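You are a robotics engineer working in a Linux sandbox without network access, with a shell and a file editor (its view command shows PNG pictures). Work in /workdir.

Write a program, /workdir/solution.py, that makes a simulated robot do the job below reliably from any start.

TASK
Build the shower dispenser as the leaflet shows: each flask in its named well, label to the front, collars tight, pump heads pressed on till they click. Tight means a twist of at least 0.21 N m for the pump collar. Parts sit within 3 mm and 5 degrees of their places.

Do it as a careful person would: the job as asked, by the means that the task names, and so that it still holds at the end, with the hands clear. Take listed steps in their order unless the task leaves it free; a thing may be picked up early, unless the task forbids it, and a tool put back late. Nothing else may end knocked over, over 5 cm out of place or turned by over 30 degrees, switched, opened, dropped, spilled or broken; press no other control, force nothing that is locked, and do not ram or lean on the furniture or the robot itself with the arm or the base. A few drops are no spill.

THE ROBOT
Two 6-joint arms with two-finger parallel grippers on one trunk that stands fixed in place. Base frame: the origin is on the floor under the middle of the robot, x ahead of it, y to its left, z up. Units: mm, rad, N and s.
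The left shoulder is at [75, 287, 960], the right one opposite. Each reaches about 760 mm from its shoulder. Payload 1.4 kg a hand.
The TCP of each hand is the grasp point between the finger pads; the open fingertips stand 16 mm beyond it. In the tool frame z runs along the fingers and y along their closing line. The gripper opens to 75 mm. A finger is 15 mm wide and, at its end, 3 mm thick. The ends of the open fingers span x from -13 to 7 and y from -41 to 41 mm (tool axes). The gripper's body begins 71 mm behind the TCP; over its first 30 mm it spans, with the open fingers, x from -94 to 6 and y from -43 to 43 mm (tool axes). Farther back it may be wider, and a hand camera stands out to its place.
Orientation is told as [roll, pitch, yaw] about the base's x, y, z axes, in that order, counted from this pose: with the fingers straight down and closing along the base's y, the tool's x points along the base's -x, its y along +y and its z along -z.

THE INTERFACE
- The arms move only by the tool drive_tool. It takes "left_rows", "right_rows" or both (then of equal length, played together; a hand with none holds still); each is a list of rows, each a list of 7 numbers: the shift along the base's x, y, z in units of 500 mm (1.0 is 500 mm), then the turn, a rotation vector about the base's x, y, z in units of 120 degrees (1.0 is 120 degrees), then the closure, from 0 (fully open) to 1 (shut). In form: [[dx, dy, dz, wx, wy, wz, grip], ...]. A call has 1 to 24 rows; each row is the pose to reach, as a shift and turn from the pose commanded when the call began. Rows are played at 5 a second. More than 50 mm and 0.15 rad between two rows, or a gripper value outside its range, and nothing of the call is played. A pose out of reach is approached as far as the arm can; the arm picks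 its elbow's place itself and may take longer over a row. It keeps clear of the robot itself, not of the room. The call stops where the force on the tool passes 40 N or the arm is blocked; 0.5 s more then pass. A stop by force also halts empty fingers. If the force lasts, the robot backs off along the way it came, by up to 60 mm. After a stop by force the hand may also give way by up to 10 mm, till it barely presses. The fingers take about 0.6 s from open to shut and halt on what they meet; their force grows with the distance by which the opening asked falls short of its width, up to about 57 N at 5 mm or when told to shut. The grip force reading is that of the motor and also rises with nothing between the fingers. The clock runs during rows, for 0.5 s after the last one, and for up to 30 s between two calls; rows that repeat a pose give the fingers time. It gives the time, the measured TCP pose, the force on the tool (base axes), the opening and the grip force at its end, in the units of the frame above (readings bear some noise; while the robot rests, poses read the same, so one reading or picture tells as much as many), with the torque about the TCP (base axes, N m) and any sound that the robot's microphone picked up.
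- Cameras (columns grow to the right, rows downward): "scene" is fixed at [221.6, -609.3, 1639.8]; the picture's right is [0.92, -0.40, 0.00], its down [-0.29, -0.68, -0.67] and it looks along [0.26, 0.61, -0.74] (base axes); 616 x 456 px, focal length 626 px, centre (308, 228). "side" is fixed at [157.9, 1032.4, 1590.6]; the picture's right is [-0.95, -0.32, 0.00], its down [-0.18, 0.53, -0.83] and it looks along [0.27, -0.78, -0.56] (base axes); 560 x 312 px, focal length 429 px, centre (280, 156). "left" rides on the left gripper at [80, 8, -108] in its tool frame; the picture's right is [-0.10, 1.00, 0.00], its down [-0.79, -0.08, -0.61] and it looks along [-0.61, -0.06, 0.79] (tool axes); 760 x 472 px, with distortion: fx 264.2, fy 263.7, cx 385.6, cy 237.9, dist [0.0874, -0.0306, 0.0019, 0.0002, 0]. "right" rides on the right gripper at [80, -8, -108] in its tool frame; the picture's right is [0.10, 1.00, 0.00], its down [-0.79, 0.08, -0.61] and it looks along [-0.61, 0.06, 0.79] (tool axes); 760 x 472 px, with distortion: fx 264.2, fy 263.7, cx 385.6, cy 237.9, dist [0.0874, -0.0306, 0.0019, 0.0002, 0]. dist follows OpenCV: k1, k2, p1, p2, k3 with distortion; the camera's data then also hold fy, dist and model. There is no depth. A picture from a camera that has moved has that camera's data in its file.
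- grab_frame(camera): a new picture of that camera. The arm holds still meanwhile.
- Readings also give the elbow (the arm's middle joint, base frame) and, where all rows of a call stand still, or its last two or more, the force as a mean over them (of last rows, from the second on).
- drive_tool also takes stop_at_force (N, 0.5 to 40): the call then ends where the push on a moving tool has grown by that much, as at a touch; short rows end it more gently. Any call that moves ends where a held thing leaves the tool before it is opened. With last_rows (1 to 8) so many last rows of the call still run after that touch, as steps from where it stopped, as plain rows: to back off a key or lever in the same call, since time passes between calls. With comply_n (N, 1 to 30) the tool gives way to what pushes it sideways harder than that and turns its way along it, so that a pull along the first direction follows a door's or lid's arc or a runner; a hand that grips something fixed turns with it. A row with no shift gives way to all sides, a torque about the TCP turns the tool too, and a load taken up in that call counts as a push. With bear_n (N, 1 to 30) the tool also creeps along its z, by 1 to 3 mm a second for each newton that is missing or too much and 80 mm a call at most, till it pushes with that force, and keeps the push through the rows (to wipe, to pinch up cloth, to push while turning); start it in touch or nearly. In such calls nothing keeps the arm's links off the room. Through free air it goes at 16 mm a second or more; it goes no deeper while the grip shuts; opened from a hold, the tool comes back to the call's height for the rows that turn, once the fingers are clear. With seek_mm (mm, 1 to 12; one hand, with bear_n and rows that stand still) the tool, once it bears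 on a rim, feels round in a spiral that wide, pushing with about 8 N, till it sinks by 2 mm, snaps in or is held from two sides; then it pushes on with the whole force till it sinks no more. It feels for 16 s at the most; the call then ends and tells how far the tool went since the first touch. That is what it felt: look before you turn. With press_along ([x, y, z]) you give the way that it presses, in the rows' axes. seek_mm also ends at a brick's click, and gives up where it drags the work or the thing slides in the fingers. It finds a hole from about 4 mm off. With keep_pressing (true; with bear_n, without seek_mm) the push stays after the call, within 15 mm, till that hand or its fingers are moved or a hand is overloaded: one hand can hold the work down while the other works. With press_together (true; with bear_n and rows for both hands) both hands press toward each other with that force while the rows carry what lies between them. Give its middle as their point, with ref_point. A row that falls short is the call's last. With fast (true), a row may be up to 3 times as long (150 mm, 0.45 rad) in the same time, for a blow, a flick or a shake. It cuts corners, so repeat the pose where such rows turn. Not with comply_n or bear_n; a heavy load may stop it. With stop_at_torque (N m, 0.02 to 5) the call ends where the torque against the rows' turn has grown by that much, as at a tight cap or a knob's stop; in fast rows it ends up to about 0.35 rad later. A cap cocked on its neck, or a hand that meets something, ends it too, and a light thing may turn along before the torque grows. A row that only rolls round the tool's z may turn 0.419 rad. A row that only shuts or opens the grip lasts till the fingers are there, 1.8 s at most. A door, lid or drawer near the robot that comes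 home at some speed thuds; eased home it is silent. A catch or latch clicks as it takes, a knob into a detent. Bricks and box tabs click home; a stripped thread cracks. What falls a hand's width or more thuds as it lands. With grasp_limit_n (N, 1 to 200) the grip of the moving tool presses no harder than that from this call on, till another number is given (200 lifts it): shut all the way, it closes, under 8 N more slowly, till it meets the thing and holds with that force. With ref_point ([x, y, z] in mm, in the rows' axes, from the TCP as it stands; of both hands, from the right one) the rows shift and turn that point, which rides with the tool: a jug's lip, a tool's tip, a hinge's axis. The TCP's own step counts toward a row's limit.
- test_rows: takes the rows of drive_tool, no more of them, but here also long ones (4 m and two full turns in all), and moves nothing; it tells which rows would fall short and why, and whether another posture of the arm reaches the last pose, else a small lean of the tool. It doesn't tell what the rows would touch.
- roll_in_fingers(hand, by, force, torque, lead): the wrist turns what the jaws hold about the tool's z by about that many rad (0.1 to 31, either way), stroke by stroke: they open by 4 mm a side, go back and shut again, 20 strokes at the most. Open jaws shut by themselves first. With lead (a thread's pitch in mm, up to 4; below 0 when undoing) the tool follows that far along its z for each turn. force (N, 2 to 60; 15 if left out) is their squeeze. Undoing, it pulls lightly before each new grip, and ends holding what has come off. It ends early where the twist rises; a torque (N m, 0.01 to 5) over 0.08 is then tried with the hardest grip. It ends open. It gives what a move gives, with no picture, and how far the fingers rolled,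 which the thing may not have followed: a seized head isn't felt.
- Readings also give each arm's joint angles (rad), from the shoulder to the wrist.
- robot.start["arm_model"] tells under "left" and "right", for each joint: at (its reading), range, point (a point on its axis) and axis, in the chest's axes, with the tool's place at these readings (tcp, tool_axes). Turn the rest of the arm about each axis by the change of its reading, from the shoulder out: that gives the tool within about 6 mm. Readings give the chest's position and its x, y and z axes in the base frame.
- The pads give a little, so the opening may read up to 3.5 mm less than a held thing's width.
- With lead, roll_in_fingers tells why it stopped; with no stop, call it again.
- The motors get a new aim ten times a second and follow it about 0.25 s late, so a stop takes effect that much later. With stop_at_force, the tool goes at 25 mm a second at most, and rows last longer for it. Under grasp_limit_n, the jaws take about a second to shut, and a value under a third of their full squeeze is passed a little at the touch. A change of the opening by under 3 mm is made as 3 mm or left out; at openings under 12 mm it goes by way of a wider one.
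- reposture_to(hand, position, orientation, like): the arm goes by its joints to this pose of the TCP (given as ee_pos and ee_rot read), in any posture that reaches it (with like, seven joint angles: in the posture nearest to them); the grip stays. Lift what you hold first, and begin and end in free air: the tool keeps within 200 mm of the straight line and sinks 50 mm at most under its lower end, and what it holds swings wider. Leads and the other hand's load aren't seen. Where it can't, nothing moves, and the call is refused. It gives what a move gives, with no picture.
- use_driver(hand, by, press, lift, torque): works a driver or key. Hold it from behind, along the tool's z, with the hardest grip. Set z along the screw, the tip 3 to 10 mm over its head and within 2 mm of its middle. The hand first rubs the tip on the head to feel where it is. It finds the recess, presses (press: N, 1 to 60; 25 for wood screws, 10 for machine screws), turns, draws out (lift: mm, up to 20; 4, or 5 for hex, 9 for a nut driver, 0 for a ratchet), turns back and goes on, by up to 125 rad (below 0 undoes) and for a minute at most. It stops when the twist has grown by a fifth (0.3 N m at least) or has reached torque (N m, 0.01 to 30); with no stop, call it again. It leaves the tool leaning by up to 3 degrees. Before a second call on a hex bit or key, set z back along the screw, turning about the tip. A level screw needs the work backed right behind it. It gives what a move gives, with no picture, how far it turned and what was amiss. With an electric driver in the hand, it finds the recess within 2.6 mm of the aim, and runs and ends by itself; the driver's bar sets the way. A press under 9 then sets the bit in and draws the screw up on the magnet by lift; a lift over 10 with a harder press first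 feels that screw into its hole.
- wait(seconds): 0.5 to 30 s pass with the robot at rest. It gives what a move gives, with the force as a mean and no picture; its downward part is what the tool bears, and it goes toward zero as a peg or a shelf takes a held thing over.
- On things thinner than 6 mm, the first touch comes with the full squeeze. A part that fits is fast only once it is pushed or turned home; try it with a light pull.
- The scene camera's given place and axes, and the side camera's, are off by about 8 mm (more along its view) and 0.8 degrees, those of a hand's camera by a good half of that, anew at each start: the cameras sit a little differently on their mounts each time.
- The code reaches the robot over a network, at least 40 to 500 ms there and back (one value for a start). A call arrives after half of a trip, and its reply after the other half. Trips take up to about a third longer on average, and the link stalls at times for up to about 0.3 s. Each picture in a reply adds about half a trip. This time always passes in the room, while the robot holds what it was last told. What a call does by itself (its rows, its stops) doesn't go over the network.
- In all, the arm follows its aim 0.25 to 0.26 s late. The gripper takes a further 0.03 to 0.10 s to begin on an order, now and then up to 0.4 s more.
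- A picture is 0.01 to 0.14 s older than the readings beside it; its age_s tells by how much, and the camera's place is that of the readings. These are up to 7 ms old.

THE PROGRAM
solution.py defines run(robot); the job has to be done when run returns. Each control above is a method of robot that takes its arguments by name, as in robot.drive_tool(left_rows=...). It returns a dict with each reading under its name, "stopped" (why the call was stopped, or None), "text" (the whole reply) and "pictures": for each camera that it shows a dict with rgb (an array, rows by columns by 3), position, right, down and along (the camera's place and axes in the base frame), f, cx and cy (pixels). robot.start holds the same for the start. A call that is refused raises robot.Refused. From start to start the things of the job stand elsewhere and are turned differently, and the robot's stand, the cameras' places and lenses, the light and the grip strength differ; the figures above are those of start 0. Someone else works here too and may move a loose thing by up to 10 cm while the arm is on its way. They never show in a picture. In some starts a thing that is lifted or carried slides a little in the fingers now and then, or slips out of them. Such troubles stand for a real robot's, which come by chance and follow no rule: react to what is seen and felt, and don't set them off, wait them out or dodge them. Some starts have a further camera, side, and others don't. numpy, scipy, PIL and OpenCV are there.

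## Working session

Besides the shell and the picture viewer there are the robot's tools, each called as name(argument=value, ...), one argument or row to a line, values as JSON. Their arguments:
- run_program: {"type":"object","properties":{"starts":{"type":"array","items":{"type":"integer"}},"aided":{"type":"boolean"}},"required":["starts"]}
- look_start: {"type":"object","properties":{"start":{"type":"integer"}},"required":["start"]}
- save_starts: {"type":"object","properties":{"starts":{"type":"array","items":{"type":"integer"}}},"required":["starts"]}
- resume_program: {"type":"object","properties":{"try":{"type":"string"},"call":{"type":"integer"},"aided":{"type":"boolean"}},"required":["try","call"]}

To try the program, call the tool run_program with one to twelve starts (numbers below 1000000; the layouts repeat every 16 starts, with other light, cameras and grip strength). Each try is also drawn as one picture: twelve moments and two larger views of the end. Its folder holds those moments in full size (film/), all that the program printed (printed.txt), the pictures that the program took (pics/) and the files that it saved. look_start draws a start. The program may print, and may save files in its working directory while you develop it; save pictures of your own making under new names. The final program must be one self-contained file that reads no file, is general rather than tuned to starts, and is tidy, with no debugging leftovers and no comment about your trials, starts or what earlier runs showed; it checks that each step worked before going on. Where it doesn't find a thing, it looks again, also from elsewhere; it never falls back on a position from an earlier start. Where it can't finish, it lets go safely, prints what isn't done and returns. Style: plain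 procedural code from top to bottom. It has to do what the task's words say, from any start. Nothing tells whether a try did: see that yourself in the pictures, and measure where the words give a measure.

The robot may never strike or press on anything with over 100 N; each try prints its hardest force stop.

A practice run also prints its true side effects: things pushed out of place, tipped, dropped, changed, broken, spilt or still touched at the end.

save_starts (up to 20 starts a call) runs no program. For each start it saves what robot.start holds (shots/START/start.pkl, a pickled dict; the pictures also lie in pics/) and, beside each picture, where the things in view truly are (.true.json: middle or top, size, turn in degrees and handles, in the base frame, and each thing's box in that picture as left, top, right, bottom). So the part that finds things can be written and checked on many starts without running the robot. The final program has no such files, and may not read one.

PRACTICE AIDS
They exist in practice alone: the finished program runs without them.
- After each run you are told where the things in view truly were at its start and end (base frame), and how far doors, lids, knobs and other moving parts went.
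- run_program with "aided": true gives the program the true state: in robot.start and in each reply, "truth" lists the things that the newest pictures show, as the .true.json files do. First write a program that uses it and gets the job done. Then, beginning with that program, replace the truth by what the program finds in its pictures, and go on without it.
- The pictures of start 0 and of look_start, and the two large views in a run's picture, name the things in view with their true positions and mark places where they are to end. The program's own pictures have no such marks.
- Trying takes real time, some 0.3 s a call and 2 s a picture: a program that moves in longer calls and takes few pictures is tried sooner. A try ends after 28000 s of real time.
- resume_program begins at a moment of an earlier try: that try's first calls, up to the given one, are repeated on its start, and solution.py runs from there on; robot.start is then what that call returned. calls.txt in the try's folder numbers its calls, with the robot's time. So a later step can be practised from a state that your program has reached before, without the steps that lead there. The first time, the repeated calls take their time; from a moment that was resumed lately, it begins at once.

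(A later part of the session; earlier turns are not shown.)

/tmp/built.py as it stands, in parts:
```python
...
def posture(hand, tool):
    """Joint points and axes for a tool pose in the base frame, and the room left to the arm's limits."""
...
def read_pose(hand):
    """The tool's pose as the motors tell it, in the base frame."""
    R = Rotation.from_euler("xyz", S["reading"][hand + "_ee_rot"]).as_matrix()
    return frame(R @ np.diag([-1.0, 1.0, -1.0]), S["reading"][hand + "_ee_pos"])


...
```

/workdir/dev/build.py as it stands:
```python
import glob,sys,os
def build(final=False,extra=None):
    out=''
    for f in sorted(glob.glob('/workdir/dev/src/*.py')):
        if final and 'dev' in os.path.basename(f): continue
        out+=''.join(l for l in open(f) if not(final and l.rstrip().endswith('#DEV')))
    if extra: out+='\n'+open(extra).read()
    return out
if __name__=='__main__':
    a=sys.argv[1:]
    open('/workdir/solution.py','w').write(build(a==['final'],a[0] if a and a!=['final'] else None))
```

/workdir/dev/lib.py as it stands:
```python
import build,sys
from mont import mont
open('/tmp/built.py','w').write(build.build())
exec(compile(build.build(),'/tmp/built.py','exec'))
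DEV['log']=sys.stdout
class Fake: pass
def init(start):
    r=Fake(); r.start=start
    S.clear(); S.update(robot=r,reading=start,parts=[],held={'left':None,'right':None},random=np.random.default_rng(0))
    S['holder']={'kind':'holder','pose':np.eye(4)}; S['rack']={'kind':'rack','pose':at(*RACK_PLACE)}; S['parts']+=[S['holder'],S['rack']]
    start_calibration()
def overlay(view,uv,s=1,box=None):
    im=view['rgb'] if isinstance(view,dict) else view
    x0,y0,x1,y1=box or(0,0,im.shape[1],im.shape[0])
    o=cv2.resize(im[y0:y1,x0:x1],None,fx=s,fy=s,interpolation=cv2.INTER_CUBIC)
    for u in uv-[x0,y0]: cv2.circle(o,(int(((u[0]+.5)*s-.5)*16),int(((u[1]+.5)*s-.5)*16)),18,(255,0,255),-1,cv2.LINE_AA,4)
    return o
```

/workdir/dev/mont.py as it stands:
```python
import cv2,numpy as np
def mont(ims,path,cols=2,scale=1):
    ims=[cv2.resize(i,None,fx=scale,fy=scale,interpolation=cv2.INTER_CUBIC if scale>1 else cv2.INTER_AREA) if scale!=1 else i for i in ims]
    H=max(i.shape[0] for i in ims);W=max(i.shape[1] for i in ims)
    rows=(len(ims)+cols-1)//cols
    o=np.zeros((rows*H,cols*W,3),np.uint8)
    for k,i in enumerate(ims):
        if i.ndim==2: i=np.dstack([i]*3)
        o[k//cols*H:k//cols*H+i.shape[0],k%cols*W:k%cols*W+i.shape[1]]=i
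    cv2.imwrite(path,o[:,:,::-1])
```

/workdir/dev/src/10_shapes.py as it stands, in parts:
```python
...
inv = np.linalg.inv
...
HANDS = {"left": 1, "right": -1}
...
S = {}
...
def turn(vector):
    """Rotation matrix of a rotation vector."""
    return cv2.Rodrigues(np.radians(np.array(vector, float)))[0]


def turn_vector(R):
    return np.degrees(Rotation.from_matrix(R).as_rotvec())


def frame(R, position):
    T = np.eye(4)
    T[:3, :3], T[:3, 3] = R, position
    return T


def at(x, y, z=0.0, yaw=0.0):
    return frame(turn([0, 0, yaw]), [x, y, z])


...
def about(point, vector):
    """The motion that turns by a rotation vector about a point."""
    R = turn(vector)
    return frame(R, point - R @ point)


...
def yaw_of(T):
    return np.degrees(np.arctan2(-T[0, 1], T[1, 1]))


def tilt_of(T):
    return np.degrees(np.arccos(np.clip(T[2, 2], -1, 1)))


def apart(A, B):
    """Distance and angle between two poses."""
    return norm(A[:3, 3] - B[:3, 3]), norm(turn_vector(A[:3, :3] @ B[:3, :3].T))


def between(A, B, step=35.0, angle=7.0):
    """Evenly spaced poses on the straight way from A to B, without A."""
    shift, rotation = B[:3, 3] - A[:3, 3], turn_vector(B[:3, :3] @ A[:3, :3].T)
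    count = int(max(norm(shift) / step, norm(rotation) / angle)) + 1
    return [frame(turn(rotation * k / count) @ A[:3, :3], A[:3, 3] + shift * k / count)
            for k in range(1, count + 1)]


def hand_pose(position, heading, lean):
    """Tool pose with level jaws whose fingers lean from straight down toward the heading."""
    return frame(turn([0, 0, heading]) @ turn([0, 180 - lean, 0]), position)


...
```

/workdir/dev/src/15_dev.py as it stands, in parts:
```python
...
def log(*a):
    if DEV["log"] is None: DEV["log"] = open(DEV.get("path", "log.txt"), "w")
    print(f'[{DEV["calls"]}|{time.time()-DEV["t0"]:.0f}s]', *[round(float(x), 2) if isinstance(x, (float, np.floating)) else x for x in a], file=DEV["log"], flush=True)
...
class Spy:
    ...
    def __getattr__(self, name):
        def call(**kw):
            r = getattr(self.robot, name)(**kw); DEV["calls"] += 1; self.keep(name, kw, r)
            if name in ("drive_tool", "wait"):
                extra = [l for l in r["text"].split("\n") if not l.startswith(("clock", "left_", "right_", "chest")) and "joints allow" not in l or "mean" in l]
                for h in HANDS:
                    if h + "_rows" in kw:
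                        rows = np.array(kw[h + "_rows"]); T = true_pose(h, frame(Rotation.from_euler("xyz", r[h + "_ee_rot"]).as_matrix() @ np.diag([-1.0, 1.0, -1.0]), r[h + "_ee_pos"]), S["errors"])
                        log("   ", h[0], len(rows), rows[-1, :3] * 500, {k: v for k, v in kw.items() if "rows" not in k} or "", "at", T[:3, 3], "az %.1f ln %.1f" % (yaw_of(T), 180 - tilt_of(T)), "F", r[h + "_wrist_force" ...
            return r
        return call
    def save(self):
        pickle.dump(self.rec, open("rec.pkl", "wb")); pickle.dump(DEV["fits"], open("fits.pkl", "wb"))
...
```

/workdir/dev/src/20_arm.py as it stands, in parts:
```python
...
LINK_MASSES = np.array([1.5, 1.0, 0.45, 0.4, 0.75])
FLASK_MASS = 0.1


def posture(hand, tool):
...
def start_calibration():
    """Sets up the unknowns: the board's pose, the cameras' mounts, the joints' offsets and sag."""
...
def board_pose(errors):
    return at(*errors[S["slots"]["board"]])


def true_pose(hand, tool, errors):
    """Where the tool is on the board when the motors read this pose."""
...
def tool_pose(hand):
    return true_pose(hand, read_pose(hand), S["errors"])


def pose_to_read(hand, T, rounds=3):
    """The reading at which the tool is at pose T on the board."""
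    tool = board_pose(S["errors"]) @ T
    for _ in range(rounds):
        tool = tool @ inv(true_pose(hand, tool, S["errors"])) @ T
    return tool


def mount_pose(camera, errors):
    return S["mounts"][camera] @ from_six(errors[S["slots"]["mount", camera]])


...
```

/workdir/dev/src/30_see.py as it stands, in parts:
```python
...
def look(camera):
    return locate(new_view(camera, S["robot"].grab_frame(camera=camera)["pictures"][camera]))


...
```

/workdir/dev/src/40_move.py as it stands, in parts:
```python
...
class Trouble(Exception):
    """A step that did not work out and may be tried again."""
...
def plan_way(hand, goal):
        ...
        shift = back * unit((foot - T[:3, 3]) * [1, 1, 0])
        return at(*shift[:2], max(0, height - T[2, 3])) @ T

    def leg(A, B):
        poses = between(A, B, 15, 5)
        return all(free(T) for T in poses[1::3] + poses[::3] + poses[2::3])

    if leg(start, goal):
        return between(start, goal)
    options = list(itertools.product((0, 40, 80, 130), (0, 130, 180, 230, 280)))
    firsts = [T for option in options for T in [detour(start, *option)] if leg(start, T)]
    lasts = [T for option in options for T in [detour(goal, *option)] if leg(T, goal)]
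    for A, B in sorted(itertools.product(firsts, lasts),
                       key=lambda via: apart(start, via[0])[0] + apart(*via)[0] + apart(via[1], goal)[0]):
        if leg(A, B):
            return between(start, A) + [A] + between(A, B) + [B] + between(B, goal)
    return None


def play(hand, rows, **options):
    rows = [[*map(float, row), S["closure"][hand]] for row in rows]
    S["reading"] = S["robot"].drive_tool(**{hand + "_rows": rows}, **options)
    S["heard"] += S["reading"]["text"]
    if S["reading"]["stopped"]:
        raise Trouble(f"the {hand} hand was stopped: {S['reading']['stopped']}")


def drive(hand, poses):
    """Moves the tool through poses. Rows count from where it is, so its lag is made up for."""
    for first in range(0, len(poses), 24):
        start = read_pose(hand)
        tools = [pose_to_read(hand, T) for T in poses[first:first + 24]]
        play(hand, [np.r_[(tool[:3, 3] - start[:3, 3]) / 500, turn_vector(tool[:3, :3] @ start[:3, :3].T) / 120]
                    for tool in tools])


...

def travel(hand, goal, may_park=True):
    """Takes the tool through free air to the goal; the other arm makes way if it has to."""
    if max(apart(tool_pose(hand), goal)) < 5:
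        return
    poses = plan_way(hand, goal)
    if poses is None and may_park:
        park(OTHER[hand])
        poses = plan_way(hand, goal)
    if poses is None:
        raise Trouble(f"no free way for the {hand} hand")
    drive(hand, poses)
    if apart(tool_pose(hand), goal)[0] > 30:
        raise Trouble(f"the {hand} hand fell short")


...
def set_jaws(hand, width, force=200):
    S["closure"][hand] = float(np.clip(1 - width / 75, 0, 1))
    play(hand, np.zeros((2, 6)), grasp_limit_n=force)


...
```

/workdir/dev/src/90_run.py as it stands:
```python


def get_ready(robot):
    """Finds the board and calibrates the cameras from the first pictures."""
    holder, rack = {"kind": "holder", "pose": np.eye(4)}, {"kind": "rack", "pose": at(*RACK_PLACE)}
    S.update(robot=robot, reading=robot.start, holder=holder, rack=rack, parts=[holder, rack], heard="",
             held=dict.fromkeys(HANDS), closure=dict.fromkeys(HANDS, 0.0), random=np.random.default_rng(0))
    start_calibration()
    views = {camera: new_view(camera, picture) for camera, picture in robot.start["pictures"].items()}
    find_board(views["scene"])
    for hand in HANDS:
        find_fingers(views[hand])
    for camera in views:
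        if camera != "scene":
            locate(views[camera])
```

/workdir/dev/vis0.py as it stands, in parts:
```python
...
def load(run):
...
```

```bash
cd /workdir/runs/005_start2; cat > /workdir/dev/tm.py <<'E'
import re,sys,collections
last=0;pc=0;acc=collections.defaultdict(lambda:[0,0])
for l in open(sys.argv[1]):
    m=re.match(r'\[(\d+)\|(\d+)s\]\s+([a-zA-Z]+)\S* (\S+)',l)
    if not m: continue
    c,t,k=int(m[1]),int(m[2]),m[3]
    if k in 'lr': k='drive'+('1-2' if int(m[4])<3 else 'long')
    acc[k][0]+=1; acc[k][1]+=t-last; last=t
print(dict(acc))
E
python3 /workdir/dev/tm.py log.txt; grep CHECK log.txt; sed -n '/CHECKPOINT flask shampoo/,/CHECKPOINT stem shampoo/p' log.txt | ../../dev/lg | sed "s/\['left_mean.*//" | cut -c1-150; grep " cal " log.txt | awk '{printf "%s ", $NF}'
```

```text
{'cal': [84, 133], 'watch': [8, 0], 'drivelong': [38, 151], 'fit': [52, 8], 'search': [3, 7], 'CHECKPOINT': [7, 0], 'grip': [6, 1], 'drive1-2': [206, 491], 'left': [6, 0], 'TRUE': [12, 0]}
[6|24s] CHECKPOINT surveyed call 6
[56|147s] CHECKPOINT flask shower gel call 56
[95|244s] CHECKPOINT flask conditioner call 95
[149|383s] CHECKPOINT flask shampoo call 149
[211|541s] CHECKPOINT stem shampoo call 211
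[263|671s] CHECKPOINT stem conditioner call 263
[312|791s] CHECKPOINT stem shower gel call 312
[149] CHECKPOINT flask shampoo call 149
[149] grip right stem 30.2 [(30,65),(45,65)]
[150] r 16 [36.3 -204.25 -14.87] at [-126.16 -217.37 134.73] az 30.6 ln 64.7 F [0.4,0.1,0] T [0,0.02,0] w 74.9 0 
[151] r 2 [0 0 0] {'grasp_limit_n': 200} at [-125.81 -217.84 134.82] az 30.3 ln 64.8 F [1.1,0.7,-0.1] T [-0.02,-0.03,-0.04] w 30.7 0 
[152] cal right pic 37 0 [0.33 -0.41 -0.89 0.09 0.15 -0.15] 0.56
[152] fit#23 stem [37] dx [-2.76 -1.62 -0.01 0.01 0 0] -> [-80.51 -191.84 1.98 0.01 -0.02 0] 0.51
[153] r 1 [-0.97 -1.18 3.22] at [-127.9 -218.13 137.64] az 30.1 ln 64.9 F [1.2,0.6,-1.5] T [0.02,-0.04,-0.01] w 30.7 0 
[154] r 4 [33.89 15.4 -17.73] at [-95.51 -201. 119.36] az 29.8 ln 64.9 F [-0.5,-0.3,1.6] T [-0.03,0.04,-0.02] w 30.7 0 
[155] cal right pic 38 0 [0.05 0.16 0.06 -0.09 0.01 -0.02] 0.56
[155] fit#24 stem [38] dx [-0.26 -0.13 0 0.01 0.01 0] -> [-80.76 -191.97 1.98 0.02 -0.01 0] 0.45
[156] r 1 [6.89 3.79 -3.3] at [-88.83 -196.98 116.93] az 29.8 ln 65.0 F [-0.6,-1.8,0.3] T [0.01,0.01,-0.02] w 30.7 0 
[157] r 2 [0 0 0] {'grasp_limit_n': 25} at [-87.92 -196.24 117.62] az 29.9 ln 65.1 F [-0.1,1.3,-0.4] T [0.04,0.05,0.01] w 12.0 23.3 
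[158] r 7 [1.27 0.69 51.07] at [-87.91 -195.82 166.68] az 30 ln 65.2 F [0.3,-0.6,-1.3] T [0.04,-0.04,0] w 12.0 22.4 
[159] cal right pic 39 0 [0.09 0.02 0.97 -0.11 -0.21 -0.11] 0.6
[159] fit#25 stem [39] dx [-2.83 -1.57 -0.25 -1.16 2.29 -0.03] -> [-82.14 -192.81 51.32 -1.03 2.08 -0.13] 0.49
[159] watch left [-39.12 78.91 163.99] -49.98 15 260 36
[160] l 10 [-9.03 151.25 88.] at [-72.01 230.26 234.13] az -13.6 ln 55.1 F [1.8,-0.2,0.1] T [-0.04,0,-0.01] w 61.4 0.1 
[161] l 2 [0 0 0] {'grasp_limit_n': 200} at [-71.58 230.09 235.12] az -13.8 ln 55.1 F [-0.3,-0.7,-0.3] T [-0.01,0.01,0.01] w 74.9 0 
[162] r 13 [61.9 264.63 92.62] at [-45.72 71.59 256.] az 44.8 ln 67.6 F [-2.7,-3.2,-1.2] T [0.04,0,0.04] w 12.0 22.8 
[163] r 1 [-0.7 0.23 -2.48] at [-46.08 70.96 250.73] az 45.1 ln 67.6 F [1.8,1.5,1.4] T [-0.03,0.05,0.05] w 12.0 22.7 
[164] r 1 [-0.3 0.83 2.82] at [-47.81 72.42 254.34] az 45.3 ln 67.9 F [0.9,0.8,-0.5] T [0.01,-0.05,0.01] w 12.0 22.8 
[165] r 1 [1.3 -0.77 -0.78] at [-47.36 71.85 253.94] az 45.0 ln 67.8 F [1.0,0.8,0.4] T [-0.03,-0.01,0.05] w 12.0 22.7 
[166] cal right pic 40 0 [0 0 0 0 0 0] 0.0
[166] cal right pic 40 0 [0 0 0 0 0 0] 0.0
[166] cal right pic 40 1.0 [0 0 0 0 0 0] 0.0
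[166] cal right pic 40 0 [0 0 0 0 0 0] 0.0
[167] cal left pic 41 0 [0.07 0.28 0.74 -0.39 0.13 0.02] 0.57
[167] fit#26 flask [40,41] dx [0.2 0.09 -0.93 -0.34 0.44 0.1] -> [-38.58 79.83 7.07 0.07 0.28 -0.15] 0.47
[167] fit#27 stem [40,41] dx [8.52 4.99 -0.11 1.24 -2.38 0.06] -> [-33.75 86.18 138.08 1.78 -2.06 15.21] 0.48
[168] r 1 [-0.91 -2.44 -0.11] at [-47.66 69.58 256.24] az 44.7 ln 65.2 F [-2.1,-1.5,-0.5] T [-0.04,-0.02,-0.01] w 12.0 23.4 
[169] r 1 [-0.61 -0.34 -2.71] at [-48.04 69.25 254.65] az 45.2 ln 64.9 F [-0.3,0.4,-0.3] T [0.02,0.01,-0.01] w 12.0 23.2 
[170] cal right pic 42 0 [0 0 0 0 0 0] 0.0
[170] cal right pic 42 0 [0 0 0 0 0 0] 0.0
[170] cal right pic 42 1.0 [0 0 0 0 0 0] 0.0
[170] cal right pic 42 0 [0 0 0 0 0 0] 0.0
[171] cal left pic 43 0 [-0.02 0.07 0.05 0 0 -0.02] 0.6
[171] fit#28 flask [42,43] dx [0.12 -0.25 -0.23 0.23 0.25 0.09] -> [-38.46 79.58 6.84 0.3 0.53 -0.06] 0.5
[171] fit#29 stem [42,43] dx [0.14 0.02 1.2 -0.04 -0.08 0.01] -> [-37.73 79.59 139.34 -0.15 -0.05 15.29] 0.5
[172] r 1 [0.41 -0.9 -2.53] at [-48.44 67.91 249.46] az 45.1 ln 64.7 F [1.2,1.1,-0.1] T [-0.04,0.01,-0.01] w 12.0 22.9 
[173] r 1 [0.91 0.4 2.67] at [-47.98 68.45 251.14] az 44.7 ln 64.9 F [0.2,0.3,-1.3] T [0.02,0.01,-0.01] w 12.0 22.6 
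[174] cal right pic 44 0 [0.05 0.76 0.49 -0.26 -0.04 0.04] 0.53
[175] cal left pic 45 0 [0 -0.03 0.03 0 0.02 0.01] 0.62
[175] fit#30 flask [44,45] dx [0.15 -0.07 -0.22 0.12 0.12 0.05] -> [-38.31 79.52 6.61 0.42 0.65 0] 0.52
[175] fit#31 stem [44,45] dx [-0.81 -0.63 -2.04 -0.24 0.3 -0.02] -> [-38.14 78.8 135.25 -0.09 0.18 14.82] 0.51
[176] r 1 [0.89 -0.45 -4.72] at [-46.44 67.53 247.76] az 45.2 ln 65.2 F [1.2,1.7,0.4] T [0.01,0.04,-0.02] w 12.0 22.8 
[177] r 1 [-0.51 0.75 0.08] at [-46.58 67.91 247.77] az 45.0 ln 65.4 F [1.3,0.7,0.3] T [-0.01,0.03,-0.01] w 12.0 23.1 
[178] r 1 [-0.4 0.37 -8.] at [-47.33 68.34 242.08] az 45.0 ln 65.7 F [-0.7,0.7,0.5] T [-0.05,0.02,0] w 12.0 22.8 
[179] r 1 [0.31 -0.12 -8.] at [-47.18 69.17 235.36] az 45.1 ln 65.0 F [1.7,2.5,0.3] T [-0.06,0,0.02] w 12.0 22.9 
[180] r 1 [0.13 -0.91 -8.04] at [-46.33 67.22 225.68] az 44.7 ln 65.2 F [1.0,1.5,0.2] T [-0.08,0.03,0] w 12.0 23.1 
[181] r 1 [-0.56 1.1 -8.04] at [-47.58 68.37 218.65] az 45.2 ln 65.6 F [2.1,1.3,2.4] T [-0.03,0.05,-0.02] w 12.0 23.1 
[182] r 1 [0.55 -0.19 -7.99] at [-47.54 69.17 210.55] az 45.2 ln 65.4 F [-1.9,-1.2,0.2] T [0.08,0,0.03] w 12.0 22.5 
[183] r 1 [0.45 -0.98 -8.02] at [-46.31 67.68 203.36] az 44.8 ln 65.3 F [-0.8,1.1,0] T [-0.03,0.01,0.01] w 12.0 22.8 
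[184] r 1 [-0.64 0.62 -8.03] at [-46.85 68.14 194.68] az 44.8 ln 65.1 F [-0.6,-1.3,0.3] T [-0.03,0.04,-0.01] w 12.0 23.2 
[185] r 1 [-0.14 0.13 -8.05] at [-46.98 67.12 186.23] az 44.9 ln 65.2 F [-1.8,-2.7,1.1] T [-0.01,0.01,-0.02] w 12.0 22.9 
[186] r 1 [0.06 1.13 -8.03] at [-47.42 68.77 179.47] az 45.1 ln 65.6 F [0.7,0,-0.2] T [-0.02,0,-0.02] w 12.0 23.1 
[187] r 1 [0.36 -0.57 -8.02] at [-47.4 68.59 170.99] az 45.0 ln 65.3 F [2.3,2.4,-0.1] T [0,-0.01,0.02] w 12.0 23.0 
[188] r 1 [0.36 -0.37 -8.05] at [-46.47 68.35 163.12] az 45.0 ln 65.3 F [-0.5,0.8,0] T [-0.03,0.02,0] w 12.0 22.5 
[189] r 1 [-0.54 -0.08 -8.05] at [-46.83 67.73 154.89] az 45.0 ln 65.3 F [-1.0,0.4,1.4] T [0.01,0.03,-0.03] w 12.0 22.4 
[190] r 1 [-0.15 0.52 -8.03] at [-46.71 68.84 147.31] az 44.9 ln 65.6 F [1.3,1.8,0.5] T [0,0.08,-0.01] w 12.0 22.7 
[191] r 1 [-0.35 -0.59 -8.04] at [-46.11 70.93 146.07] az 45.1 ln 66.7 F [-0.1,-0.8,4.4] T [-0.09,0.08,0.01] w 12.0 22.6 
[192] r 1 [-1.15 -2.69 -7.99] at [-45.03 72.4 145.24] az 45.3 ln 66.8 F [-4.4,-3.0,4.8] T [0.02,0.06,0.06] w 12.0 22.5 
[193] r 1 [-2.35 -4.09 -8.02] at [-44.16 71.68 144.04] az 45.2 ln 66.7 F [-2.9,-3.2,7.0] T [-0.05,0.05,0.04] w 12.0 22.3 
[193] left -1.79
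[194] cal right pic 46 0 [-0.21 1.55 0.86 -0.41 0.03 0.17] 0.61
[195] cal left pic 47 0 [0 0.01 0.06 0 0.01 0.01] 0.61
[195] fit#32 stem [46,47] dx [-4.73 -1.88 -0.73 -1.03 2.43 0.03] -> [-36.07 82.1 28.88 -0.14 1.07 15.4] 0.48
[195] TRUE [([-37.7,75.7,96.1],14.4,1),([-14.0,-196.3,66.1],-0.6,0)]
[196] r 2 [0 0 0] at [-44.12 71.89 146.71] az 45.3 ln 67.1 F [-1.7,0.8,5.0] T [0.08,-0.02,-0.02] w 12.0 22.3 
[197] r 1 [-0.84 0.41 2.52] at [-44.67 72.34 147.31] az 45.3 ln 67.2 F [-0.9,0.3,6.0] T [0.09,0.04,0.04] w 12.0 22.3 
[198] r 2 [0 0 0] at [-44.67 72.34 147.31] az 45.3 ln 67.2 F [-0.1,0,4.5] T [0.11,-0.03,0.02] w 12.0 22.7 
[199] r 1 [-0.04 0.01 2.27] at [-44.85 72.14 147.69] az 45.3 ln 66.9 F [-1.3,-0.8,4.6] T [0.06,-0.08,0.04] w 12.0 22.8 
[200] r 2 [0 0 0] at [-44.85 72.14 147.79] az 45.3 ln 66.9 F [-1.6,-0.9,3.7] T [0.1,-0.04,-0.01] w 12.0 22.4 
[201] r 1 [-0.79 -0.45 1.86] at [-45.69 71.38 147.99] az 45.3 ln 66.7 F [1.4,0.7,3.9] T [0.06,-0.06,0.03] w 12.0 22.6 
[202] r 2 [0 0 0] at [-45.75 71.09 148.07] az 45.2 ln 66.6 F [0.9,1.8,2.1] T [0.08,-0.08,0.04] w 12.0 22.7 
[203] r 1 [0.45 0.91 1.07] at [-46.46 71.25 148.16] az 45.4 ln 66.3 F [0.1,0.3,2.3] T [0.06,-0.07,0.08] w 12.0 22.5 
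[204] r 2 [0 0 0] at [-46.46 71.25 148.16] az 45.4 ln 66.3 F [-1.6,0.3,2.1] T [0.1,-0.08,0] w 12.0 22.5 
[205] r 1 [-0.79 0.15 1.06] at [-46.88 71.42 148.35] az 45.4 ln 66.3 F [-0.3,-1.1,2.3] T [0.05,-0.06,0] w 12.0 22.5 
[206] r 2 [0 0 0] at [-46.88 71.42 148.35] az 45.4 ln 66.3 F [-0.1,-0.3,3.5] T [0.04,-0.04,0.04] w 12.0 22.5 
[207] r 1 [-0.04 -0.14 1.76] at [-46.91 70.62 148.76] az 45.4 ln 66.2 F [1.3,0.7,2.4] T [0.03,-0.04,0.02] w 12.0 22.3 
[208] r 2 [0 0 0] {'grasp_limit_n': 200} at [-50.3 66.5 141.51] az 45.2 ln 64.0 F [0.7,-1.1,1.6] T [0.04,-0.02,0.02] w 25.0 0.1 
[209] r 6 [-33.86 -29.48 21.69] at [-83.43 30.1 154.38] az 45.0 ln 62.1 F [1.7,0.1,0.5] T [0.01,-0.01,0] w 25.0 0.1 
[210] cal right pic 48 0 [-1.52 -1.1 -0.18 0.38 -0.16 -0.45] 0.6
[211] cal left pic 49 0 [0 0.05 0.05 0 0 -0.01] 0.63
[211] fit#33 stem [48,49] dx [0.12 -0.11 0.66 0.34 -0.44 -0.05] -> [-39.75 79.47 31.61 -0.31 1.27 15.43] 0.43
[211] TRUE [([-39.5,73.9,95.3],14.4,0),([-13.7,-195.9,66.3],-0.6,0),([54.5,-196.7,66.3],-0.6,0)] [([-43.4,-5.6,20.3],-0.6,0)]
[211] CHECKPOINT stem shampoo call 211
0.77 0.77 0.73 0.87 0.68 0.68 0.75 0.76 0.72 0.64 0.65 0.73 0.71 0.71 0.68 0.62 0.69 0.74 0.7 0.73 0.71 0.64 0.66 0.71 0.68 0.73 0.73 0.68 0.64 0.69 0.59 0.69 0.66 0.7 0.67 0.67 0.69 0.6 0.76 0.52 0.73 0.59 0.75 0.56 0.56 0.6 0.0 0.0 0.0 0.0 0.57 0.0 0.0 0.0 0.0 0.6 0.53 0.62 0.61 0.61 0.6 0.63 0.66 0.61 0.52 0.79 0.54 0.72 0.52 0.72 0.52 0.71 0.53 0.67 0.69 0.8 0.77 0.64 0.78 0.66 0.7 0.66 0.68 0.66 
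```

```bash
cd /workdir/dev
cat > t12.py <<'E'
from lib import *
rec=pickle.load(open(sys.argv[1]+'/rec.pkl','rb'))
d=rec[0][2]; init(d)
cmd={h:read_pose(h) for h in HANDS}; D={h:[] for h in HANDS}
for k,(name,kw,r) in enumerate(rec):
    if name!='drive_tool': continue
    S['reading']=r
    for h in HANDS:
        if h+'_rows' in kw:
            row=np.array(kw[h+'_rows'][-1]); cmd[h]=frame(turn(row[3:6]*120)@cmd[h][:3,:3],cmd[h][:3,3]+row[:3]*500)
            T=read_pose(h); pts,ax,_=posture(h,T)
            J=np.vstack([np.cross(ax,T[:3,3]-pts).T/1000,ax.T])
            e=np.r_[(T[:3,3]-cmd[h][:3,3])/1000,np.radians(turn_vector(T[:3,:3]@cmd[h][:3,:3].T))]
            D[h].append(np.r_[k,np.linalg.solve(J,e),J.T@np.r_[r[h+'_wrist_force'],r[h+'_ft_torque']],e[:3]*1000])
for h in HANDS:
    A=np.array(D[h])
    for j in range(6):
        c=np.polyfit(A[:,1+j],A[:,7+j],1); print(h,j,c,'corr',np.corrcoef(A[:,1+j],A[:,7+j])[0,1].round(2),'sd q deg',np.degrees(A[:,1+j].std()).round(2),'sd tau',A[:,7+j].std().round(2))
A=np.array(D['right'])
for a in A[(A[:,0]>184)&(A[:,0]<210)]: print(int(a[0]),np.degrees(a[1:7]),a[7:13],a[13:])
E
python3 t12.py ../runs/005_start2 | ./lg
```

```text
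left 0 [-13.6 0.02] corr -0.08 sd q deg 0.09 sd tau 0.28
left 1 [75.11 -0.15] corr 0.32 sd q deg 0.24 sd tau 0.99
left 2 [23.33 -0.1] corr 0.18 sd q deg 0.36 sd tau 0.85
left 3 [-3.1 -0.02] corr -0.04 sd q deg 0.36 sd tau 0.48
left 4 [3.5 0.02] corr 0.09 sd q deg 0.15 sd tau 0.1
left 5 [0.4 0] corr 0.03 sd q deg 0.15 sd tau 0.04
right 0 [37.8 0.04] corr 0.17 sd q deg 0.09 sd tau 0.36
right 1 [112.45 -0.59] corr 0.46 sd q deg 0.24 sd tau 1.01
right 2 [26.15 -0.3] corr 0.22 sd q deg 0.37 sd tau 0.76
right 3 [10.5 -0.09] corr 0.53 sd q deg 1.19 sd tau 0.41
right 4 [0.72 0] corr 0.02 sd q deg 0.21 sd tau 0.11
right 5 [2.15 0] corr 0.14 sd q deg 0.16 sd tau 0.04
185 [-0.07 -0.24 0.16 0.25 0.04 0.07] [-0.41 -0.6 0.21 0.26 -0.17 -0.04] [-0.3 -1.26 0.48]
186 [-0.01 -0.37 0.31 -0.01 0.04 0.04] [-0.34 0.13 0 -0.01 -0.1 -0.02] [-0.66 -0.69 1.71]
187 [0.05 -0.32 0.29 0.01 -0.05 0.1] [0.05 -0.07 -0.7 -0.46 0.07 0.01] [-1.03 -0.32 1.23]
188 [0.02 -0.22 0.05 0.2 -0.06 0.11] [0.59 0.02 -0.02 0 0.15 0.03] [-0.49 -0.25 1.38]
189 [-0.04 -0.28 0.24 0.04 0.02 0.1] [0.61 -0.84 -0.5 -0.21 0.13 0.08] [-0.35 -0.78 1.13]
190 [0.01 -0.23 0.26 -0.28 -0.12 0.16] [0.21 -0.4 -0.69 -0.36 0.1 0.08] [0 -0.2 1.56]
191 [0.07 -0.55 0.36 -1.44 -0.02 0.21] [-0.31 -2.6 -1.62 -0.67 -0.12 -0.05] [1.15 2.49 8.3]
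192 [0.13 -0.53 -0.17 -2.42 0.14 0.06] [0.74 -2.66 -0.81 -0.22 0.15 0.04] [3.5 6.58 15.49]
193 [0.1 -0.46 -0.8 -3.23 0.28 -0.11] [-0.07 -4.05 -1.91 -0.73 -0.1 -0.05] [6.66 9.87 22.31]
196 [0.1 -0.49 -0.68 -3.43 0.27 -0.12] [1.13 -3.18 -2.09 -1. 0.24 0.13] [6.66 9.87 22.51]
197 [0.07 -0.25 -0.61 -3.8 0.3 -0.1] [0.59 -3.79 -2.53 -1.19 0.16 0.11] [7. 9.96 20.59]
198 [0.07 -0.25 -0.61 -3.8 0.3 -0.1] [0.07 -2.93 -2.03 -0.99 0.01 0.06] [7. 9.96 20.59]
199 [0.05 -0.09 -0.7 -3.58 0.39 -0.11] [0.28 -2.9 -1.73 -0.81 0.03 -0.01] [6.84 9.76 18.72]
200 [0.05 -0.1 -0.71 -3.56 0.39 -0.11] [0.32 -2.32 -1.28 -0.6 0.04 0.07] [6.84 9.76 18.82]
201 [0.04 0.02 -0.68 -3.54 0.39 -0.14] [-0.3 -2.63 -2.12 -1.07 -0.07 -0.02] [6.73 9.5 17.17]
202 [0.06 -0.03 -0.73 -3.32 0.27 -0.12] [0.44 -1.56 -1.48 -0.8 0.14 0.03] [6.63 9.2 17.27]
203 [0.07 -0.18 -0.52 -3.03 0.38 -0.17] [0.17 -1.55 -1.15 -0.59 0.08 -0.02] [5.48 8.5 16.3]
204 [0.07 -0.18 -0.52 -3.03 0.38 -0.17] [0.88 -1.39 -0.82 -0.42 0.2 0.08] [5.48 8.5 16.3]
205 [0.04 -0.03 -0.59 -3.12 0.4 -0.18] [-0.36 -1.46 -0.82 -0.39 -0.13 -0.03] [5.88 8.55 15.44]
206 [0.04 -0.03 -0.59 -3.12 0.4 -0.18] [-0.05 -2.24 -1.49 -0.71 -0.02 -0.02] [5.88 8.55 15.44]
207 [-0.01 -0.01 -0.34 -3.33 0.45 -0.19] [-0.26 -1.64 -1.42 -0.72 -0.06 -0.02] [5.82 7.89 14.08]
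208 [0.04 -0.11 -0.28 -1.07 0.28 -0.06] [-0.79 -1.01 -0.64 -0.3 -0.21 -0.05] [2.02 3.89 6.88]
209 [-0.07 0.23 -0.24 0.49 0.13 -0.19] [-0.68 -0.37 -0.55 -0.3 -0.18 -0.04] [0.08 -0.63 -2.11]
```

```bash
cd /workdir/dev; python3 - <<'E'
p='src/40_move.py'; s=open(p).read()
a=s.index('def play('); b=s.index('def travel(')
s=s[:a]+'''def command(hand, aims, **options):
    """Sends the motors through aims in the base frame."""
    for first in range(0, len(aims), 24):
        start, batch = S["aim"][hand], aims[first:first + 24]
        rows = [np.r_[(aim[:3, 3] - start[:3, 3]) / 500, turn_vector(aim[:3, :3] @ start[:3, :3].T) / 120,
                      S["closure"][hand]].tolist() for aim in batch]
        S["reading"] = S["robot"].drive_tool(**{hand + "_rows": rows}, **options)
        S["aim"][hand] = batch[-1]
        S["heard"] += S["reading"]["text"]
        if S["reading"]["stopped"] or "out of reach" in S["reading"]["text"]:
            S["aim"][hand] = read_pose(hand)
            raise Trouble(f"the {hand} hand stopped short ({S['reading']['stopped'] or 'out of reach'})")


def drive(hand, poses, step=35.0):
    """Moves the tool through poses; the motors' aim keeps the lead that it has over the tool."""
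    lead, aims = inv(read_pose(hand)) @ S["aim"][hand], [S["aim"][hand]]
    for T in poses:
        aims += between(aims[-1], pose_to_read(hand, T) @ lead, step)
    command(hand, aims[1:])


def bear(hand, poses, load=(0, 0, 0, 0, 0, 0), step=8.0):
    """Moves the tool through poses while it pushes and twists on what it touches with a load (N, N m)."""
    aims = [S["aim"][hand]]
    for T in poses:
        aims += between(aims[-1], aim_for_load(hand, pose_to_read(hand, T), np.array(load, float)), step)
    command(hand, aims[1:])


def settle(hand, goal, within=1.0):
    """Moves straight to the goal and corrects until the tool is that near to it (mm and degrees)."""
    for _ in range(5):
        if max(apart(tool_pose(hand), goal)) < within:
            return
        drive(hand, [goal], 12)
    if max(apart(tool_pose(hand), goal)) > within + 3:
        raise Trouble(f"the {hand} hand does not get to its place")


'''+s[b:]
s=s.replace('''        return between(start, goal)
''','''        return [goal]
''').replace('''            return between(start, A) + [A] + between(A, B) + [B] + between(B, goal)''','''            return [A, A, B, B, goal]''')
s=s.replace('''    drive(hand, poses)
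    if apart(tool_pose(hand), goal)[0] > 30:
        raise Trouble(f"the {hand} hand fell short")
''','''    drive(hand, poses)
''')
s=s.replace('''    play(hand, np.zeros((2, 6)), grasp_limit_n=force)''','''    command(hand, [S["aim"][hand]], grasp_limit_n=force)''')
open(p,'w').write(s)
p='src/20_arm.py'; s=open(p).read()
s=s.replace('''FLASK_MASS = 0.1
''','''FLASK_MASS = 0.1
JOINT_GIVE = np.degrees(1 / np.array([200, 200, 160, 17, 17, 17]))  # degrees per N m
''')
s=s.replace('''def mount_pose(''','''def joint_torques(hand, tool, load):
    points, axes, _ = posture(hand, tool)
    force, torque = load.reshape(2, 3) @ board_pose(S["errors"])[:3, :3].T
    return ((np.cross(tool[:3, 3] - points, force) / 1000 + torque) * axes).sum(1)


def aim_for_load(hand, tool, load):
    """The aim at which the soft arm, held at this reading, exerts a force and torque given in the board's axes."""
    points, axes, _ = posture(hand, tool)
    angles = joint_torques(hand, tool, load) * JOINT_GIVE
    for j in range(5, -1, -1):
        tool = about(points[j], axes[j] * angles[j]) @ tool
    return tool


def mount_pose(''')
open(p,'w').write(s)
p='src/90_run.py'; s=open(p).read()
s=s.replace('''    start_calibration()
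''','''    S["aim"] = {hand: read_pose(hand) for hand in HANDS}
    start_calibration()
''')
open(p,'w').write(s)
p='src/15_dev.py'; s=open(p).read()
a=s.index('                extra = ['); b=s.index('            return r\n')
s=s[:a]+'''                extra = [l for l in r["text"].split("\\n") if not l.startswith(("clock", "left_", "right_", "chest")) and "joints allow" not in l]
                for h in HANDS:
                    if h + "_rows" in kw:
                        rows = np.array(kw[h + "_rows"]); R = frame(Rotation.from_euler("xyz", r[h + "_ee_rot"]).as_matrix() @ np.diag([-1.0, 1.0, -1.0]), r[h + "_ee_pos"]); T = true_pose(h, R, S["errors"])
                        A = S["aim"][h]; lag = R[:3, 3] - A[:3, 3] - rows[-1, :3] * 500; lr = turn_vector(R[:3, :3] @ (turn(rows[-1, 3:6] * 120) @ A[:3, :3]).T)
                        log("   ", h[0], len(rows), "at", T[:3, 3].round(1), "az %.1f ln %.1f" % (yaw_of(T), 180 - tilt_of(T)), "lag", np.r_[lag, lr[2]].round(1), "F", r[h + "_wrist_force"], "Tz", r[h + "_ft_torque"][2], "w", r[h + "_width"], round(r[h + "_grasp_force"]), r["stopped"] or "", extra or "")
'''+s[b:]
open(p,'w').write(s)
E
grep -rh "out of reach" ../runs/003_start0/*.txt | head -2 | cut -c1-300
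cat > x2.py <<'E'
def run(robot):
    robot=Spy(robot)
    try:
        get_ready(robot); h='right'
        T=hand_pose((-97,-190,30),0,45)
        travel(h,T@at(0,0,-50)); set_jaws(h,50); look(h)
        settle(h,T@at(0,0,-45),2); settle(h,T,1.5); look(h)
        set_jaws(h,0); T=tool_pose(h); bear(h,[T])
        log('START')
        for k,a in((2,-8),(2,-16),(2,4),(0,6),(0,-6),(1,6),(1,-6),(5,-.25),(5,-.5),(5,.5),(3,.4),(3,-.4),(3,0)):
            L=np.zeros(6); L[k]=a; bear(h,[T,T,T],L)
            if a==-16: robot.grab_frame(camera=h)
        set_jaws(h,50); drive(h,[T@at(0,0,-60)],15)
    finally: robot.save()
E
python3 build.py x2.py
```

```text
(no output)
```

run_program(
  starts=[0,3,6,9,12,15],
)

```text
start 0: the program ran to its end; ended at 38 s after 25 calls; force stops 0; side effects: none; picture: runs/006_start0/film.png
truly, at the start (base frame, mm): shampoo flask middle [465.0, 266.0, 811.0], turned -16.0 degrees; pump stem middle [474.0, -126.0, 818.0], turned -90.0 degrees; conditioner flask middle [580.0, 320.0, 811.0], turned -90.0 degrees; pump stem middle [542.0, -126.0, 818.0], turned -90.0 degrees; shower gel flask middle [485.0, 374.0, 811.0], turned -90.0 degrees; pump stem middle [610.0, -125.0, 818.0], turned -90.0 degrees; pump collar middle [474.0, -191.0, 763.0], turned -90.0 degrees; pump head middle [478.0, -256.0, 766.0], turned -90.0 degrees; pump collar middle [542.0, -191.0, 763.0], turned -90.0 degrees; pump head middle [546.0, -256.0, 766.0], turned -90.0 degrees; pump collar middle [610.0, -190.0, 763.0], turned -90.0 degrees; pump head middle [614.0, -255.0, 766.0], turned -90.0 degrees; dispenser holder middle [509.0, 64.0, 772.0], turned -90.0 degrees; dispenser kit board middle [551.0, 64.0, 766.0], turned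 -90.0 degrees
truly, at the end (base frame, mm): shampoo flask middle [465.0, 266.0, 811.0], turned -16.0 degrees; pump stem middle [474.0, -126.0, 818.0], turned -90.0 degrees; conditioner flask middle [580.0, 320.0, 811.0], turned -90.0 degrees; pump stem middle [542.0, -126.0, 818.0], turned -90.0 degrees; shower gel flask middle [485.0, 374.0, 811.0], turned -90.0 degrees; pump stem middle [610.0, -125.0, 818.0], turned -90.0 degrees; pump collar middle [474.0, -191.0, 763.0], turned -90.0 degrees; pump head middle [478.0, -256.0, 766.0], turned -90.0 degrees; pump collar middle [542.0, -191.0, 763.0], turned -90.0 degrees; pump head middle [546.0, -256.0, 766.0], turned -90.0 degrees; pump collar middle [610.0, -190.0, 763.0], turned -90.0 degrees; pump head middle [614.0, -255.0, 766.0], turned -90.0 degrees; dispenser holder middle [509.0, 64.0, 772.0], turned -90.0 degrees; dispenser kit board middle [551.0, 64.0, 766.0], turned -90.0 degrees; sauna pail kit board middle [561.0, 64.0, 484.0], turned -90.0 degrees

start 3: the program ran to its end; ended at 39 s after 25 calls; force stops 0; side effects: none; picture: runs/006_start3/film.png
truly, at the start (base frame, mm): shampoo flask middle [446.0, 290.0, 811.0], turned -86.0 degrees; pump stem middle [458.0, -100.0, 818.0], turned -86.0 degrees; conditioner flask middle [537.0, 351.0, 811.0], turned -86.0 degrees; pump stem middle [526.0, -95.0, 818.0], turned -86.0 degrees; shower gel flask middle [435.0, 389.0, 811.0], turned 2.0 degrees; pump stem middle [594.0, -91.0, 818.0], turned -86.0 degrees; pump collar middle [463.0, -165.0, 763.0], turned -86.0 degrees; pump head middle [470.0, -229.0, 766.0], turned -86.0 degrees; pump collar middle [530.0, -160.0, 763.0], turned -86.0 degrees; pump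 head middle [538.0, -225.0, 766.0], turned -86.0 degrees; pump collar middle [605.0, -164.0, 763.0], turned 48.0 degrees; pump head middle [606.0, -221.0, 766.0], turned -86.0 degrees; dispenser holder middle [482.0, 92.0, 772.0], turned -86.0 degrees; dispenser kit board middle [524.0, 95.0, 766.0], turned -86.0 degrees
truly, at the end (base frame, mm): shampoo flask middle [446.0, 290.0, 811.0], turned -86.0 degrees; pump stem middle [458.0, -100.0, 818.0], turned -86.0 degrees; conditioner flask middle [537.0, 351.0, 811.0], turned -86.0 degrees; pump stem middle [526.0, -95.0, 818.0], turned -86.0 degrees; shower gel flask middle [435.0, 389.0, 811.0], turned 2.0 degrees; pump stem middle [594.0, -91.0, 818.0], turned -86.0 degrees; pump collar middle [463.0, -165.0, 763.0], turned -86.0 degrees; pump head middle [470.0, -229.0, 766.0], turned -86.0 degrees; pump collar middle [530.0, -160.0, 763.0], turned -86.0 degrees; pump head middle [538.0, -225.0, 766.0], turned -86.0 degrees; pump collar middle [605.0, -164.0, 763.0], turned 48.0 degrees; pump head middle [606.0, -221.0, 766.0], turned -86.0 degrees; dispenser holder middle [482.0, 92.0, 772.0], turned -86.0 degrees; dispenser kit board middle [524.0, 95.0, 766.0], turned -86.0 degrees

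start 6: the program ran to its end; ended at 37 s after 24 calls; force stops 0; side effects: none; picture: runs/006_start6/film.png
truly, at the start (base frame, mm): shampoo flask middle [504.0, 150.0, 811.0], turned -93.0 degrees; pump stem middle [472.0, -239.0, 818.0], turned -93.0 degrees; conditioner flask middle [602.0, 200.0, 811.0], turned -93.0 degrees; pump stem middle [539.0, -242.0, 818.0], turned -93.0 degrees; shower gel flask middle [510.0, 260.0, 811.0], turned -93.0 degrees; pump stem middle [607.0, -246.0, 818.0], turned -93.0 degrees; pump collar middle [468.0, -304.0, 763.0], turned -93.0 degrees; pump head middle [468.0, -369.0, 766.0], turned -93.0 degrees; pump collar middle [549.0, -305.0, 763.0], turned -28.0 degrees; pump head middle [533.0, -374.0, 766.0], turned 34.0 degrees; pump collar middle [603.0, -295.0, 763.0], turned 7.0 degrees; pump head middle [604.0, -376.0, 766.0], turned -93.0 degrees; dispenser holder middle [517.0, -51.0, 772.0], turned -93.0 degrees; dispenser kit board middle [559.0, -53.0, 766.0], turned -93.0 degrees
truly, at the end (base frame, mm): shampoo flask middle [504.0, 150.0, 811.0], turned -93.0 degrees; pump stem middle [472.0, -239.0, 818.0], turned -93.0 degrees; conditioner flask middle [602.0, 200.0, 811.0], turned -93.0 degrees; pump stem middle [540.0, -242.0, 818.0], turned -93.0 degrees; shower gel flask middle [510.0, 260.0, 811.0], turned -93.0 degrees; pump stem middle [607.0, -245.0, 818.0], turned -93.0 degrees; pump collar middle [468.0, -304.0, 763.0], turned -93.0 degrees; pump head middle [468.0, -369.0, 766.0], turned -93.0 degrees; pump collar middle [549.0, -305.0, 763.0], turned -28.0 degrees; pump head middle [533.0, -374.0, 766.0], turned 34.0 degrees; pump collar middle [603.0,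 -295.0, 763.0], turned 7.0 degrees; pump head middle [604.0, -375.0, 766.0], turned -93.0 degrees; dispenser holder middle [517.0, -51.0, 772.0], turned -93.0 degrees; dispenser kit board middle [559.0, -53.0, 766.0], turned -93.0 degrees; sauna pail kit board middle [569.0, -53.0, 484.0], turned -93.0 degrees

start 9: the program ran to its end; ended at 45 s after 25 calls; force stops 0; side effects: none; picture: runs/006_start9/film.png
truly, at the start (base frame, mm): shampoo flask middle [485.0, 227.0, 811.0], turned -90.0 degrees; pump stem middle [469.0, -163.0, 818.0], turned -90.0 degrees; conditioner flask middle [580.0, 282.0, 811.0], turned -90.0 degrees; pump stem middle [537.0, -163.0, 818.0], turned -90.0 degrees; shower gel flask middle [491.0, 322.0, 811.0], turned 131.0 degrees; pump stem middle [605.0, -164.0, 818.0], turned -90.0 degrees; pump collar middle [468.0, -228.0, 763.0], turned -90.0 degrees; pump head middle [465.0, -304.0, 766.0], turned 173.0 degrees; pump collar middle [536.0, -228.0, 763.0], turned -90.0 degrees; pump head middle [539.0, -293.0, 766.0], turned -90.0 degrees; pump collar middle [611.0, -244.0, 763.0], turned -119.0 degrees; pump head middle [607.0, -294.0, 766.0], turned -90.0 degrees; dispenser holder middle [506.0, 27.0, 772.0], turned -90.0 degrees; dispenser kit board middle [548.0, 27.0, 766.0], turned -90.0 degrees
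truly, at the end (base frame, mm): shampoo flask middle [485.0, 227.0, 811.0], turned -90.0 degrees; pump stem middle [469.0, -163.0, 818.0], turned -90.0 degrees; conditioner flask middle [580.0, 282.0, 811.0], turned -90.0 degrees; pump stem middle [537.0, -163.0, 818.0], turned -90.0 degrees; shower gel flask middle [491.0, 322.0, 811.0], turned 131.0 degrees; pump stem middle [605.0, -164.0, 818.0], turned -90.0 degrees; pump collar middle [468.0, -228.0, 763.0], turned -90.0 degrees; pump head middle [465.0, -304.0, 766.0], turned 173.0 degrees; pump collar middle [527.0, -216.0, 763.0], turned -69.0 degrees; pump head middle [539.0, -293.0, 766.0], turned -90.0 degrees; pump collar middle [611.0, -244.0, 763.0], turned -119.0 degrees; pump head middle [607.0, -294.0, 766.0], turned -90.0 degrees; dispenser holder middle [506.0, 27.0, 772.0], turned -90.0 degrees; dispenser kit board middle [548.0, 27.0, 766.0], turned -90.0 degrees; sauna pail kit board middle [558.0, 27.0, 484.0], turned -90.0 degrees

start 12: the program ran to its end; ended at 42 s after 24 calls; force stops 0; side effects: none; picture: runs/006_start12/film.png
truly, at the start (base frame, mm): shampoo flask middle [468.0, 253.0, 811.0], turned -87.0 degrees; pump stem middle [476.0, -137.0, 818.0], turned -87.0 degrees; conditioner flask middle [560.0, 313.0, 811.0], turned -87.0 degrees; pump stem middle [544.0, -133.0, 818.0], turned -87.0 degrees; shower gel flask middle [462.0, 363.0, 811.0], turned -87.0 degrees; pump stem middle [612.0, -130.0, 818.0], turned -87.0 degrees; pump collar middle [480.0, -202.0, 763.0], turned -87.0 degrees; pump head middle [494.0, -266.0, 766.0], turned 22.0 degrees; pump collar middle [548.0, -198.0, 763.0], turned -87.0 degrees; pump head middle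 [554.0, -263.0, 766.0], turned -87.0 degrees; pump collar middle [615.0, -195.0, 763.0], turned -87.0 degrees; pump head middle [622.0, -259.0, 766.0], turned -87.0 degrees; dispenser holder middle [502.0, 55.0, 772.0], turned -87.0 degrees; dispenser kit board middle [544.0, 57.0, 766.0], turned -87.0 degrees
truly, at the end (base frame, mm): shampoo flask middle [468.0, 253.0, 811.0], turned -87.0 degrees; pump stem middle [476.0, -137.0, 818.0], turned -87.0 degrees; conditioner flask middle [560.0, 313.0, 811.0], turned -87.0 degrees; pump stem middle [544.0, -133.0, 818.0], turned -87.0 degrees; shower gel flask middle [462.0, 363.0, 811.0], turned -87.0 degrees; pump stem middle [612.0, -130.0, 818.0], turned -87.0 degrees; pump collar middle [480.0, -202.0, 763.0], turned -87.0 degrees; pump head middle [494.0, -266.0, 766.0], turned 22.0 degrees; pump collar middle [548.0, -198.0, 763.0], turned -87.0 degrees; pump head middle [554.0, -263.0, 766.0], turned -87.0 degrees; pump collar middle [616.0, -195.0, 763.0], turned -87.0 degrees; pump head middle [622.0, -259.0, 766.0], turned -87.0 degrees; dispenser holder middle [502.0, 55.0, 772.0], turned -87.0 degrees; dispenser kit board middle [544.0, 57.0, 766.0], turned -87.0 degrees; sauna pail kit board middle [554.0, 57.0, 484.0], turned -87.0 degrees

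start 15: the program ran to its end; ended at 45 s after 26 calls; force stops 0; side effects: none; picture: runs/006_start15/film.png
truly, at the start (base frame, mm): shampoo flask middle [442.0, 286.0, 811.0], turned -85.0 degrees; pump stem middle [465.0, -104.0, 818.0], turned -85.0 degrees; conditioner flask middle [531.0, 349.0, 811.0], turned -85.0 degrees; pump stem middle [533.0, -97.0, 818.0], turned -85.0 degrees; shower gel flask middle [444.0, 388.0, 811.0], turned -108.0 degrees; pump stem middle [601.0, -91.0, 818.0], turned -85.0 degrees; pump collar middle [471.0, -168.0, 763.0], turned -85.0 degrees; pump head middle [481.0, -233.0, 766.0], turned -85.0 degrees; pump collar middle [539.0, -162.0, 763.0], turned -85.0 degrees; pump head middle [548.0, -226.0, 766.0], turned -85.0 degrees; pump collar middle [622.0, -168.0, 763.0], turned -50.0 degrees; pump head middle [616.0, -220.0, 766.0], turned -85.0 degrees; dispenser holder middle [483.0, 89.0, 772.0], turned -85.0 degrees; dispenser kit board middle [525.0, 93.0, 766.0], turned -85.0 degrees
truly, at the end (base frame, mm): shampoo flask middle [442.0, 286.0, 811.0], turned -85.0 degrees; pump stem middle [465.0, -104.0, 818.0], turned -85.0 degrees; conditioner flask middle [531.0, 349.0, 811.0], turned -85.0 degrees; pump stem middle [533.0, -97.0, 818.0], turned -85.0 degrees; shower gel flask middle [444.0, 387.0, 811.0], turned -108.0 degrees; pump stem middle [601.0, -91.0, 818.0], turned -85.0 degrees; pump collar middle [471.0, -169.0, 763.0], turned -85.0 degrees; pump head middle [481.0, -233.0, 766.0], turned -85.0 degrees; pump collar middle [528.0, -151.0, 763.0], turned -63.0 degrees; pump head middle [548.0, -227.0, 766.0], turned -85.0 degrees; pump collar middle [622.0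, -168.0, 763.0], turned -50.0 degrees; pump head middle [616.0, -220.0, 766.0], turned -85.0 degrees; dispenser holder middle [483.0, 89.0, 772.0], turned -85.0 degrees; dispenser kit board middle [525.0, 93.0, 766.0], turned -85.0 degrees; dispenser leaflet middle [836.0, -11.0, 873.0], turned -104.0 degrees
```

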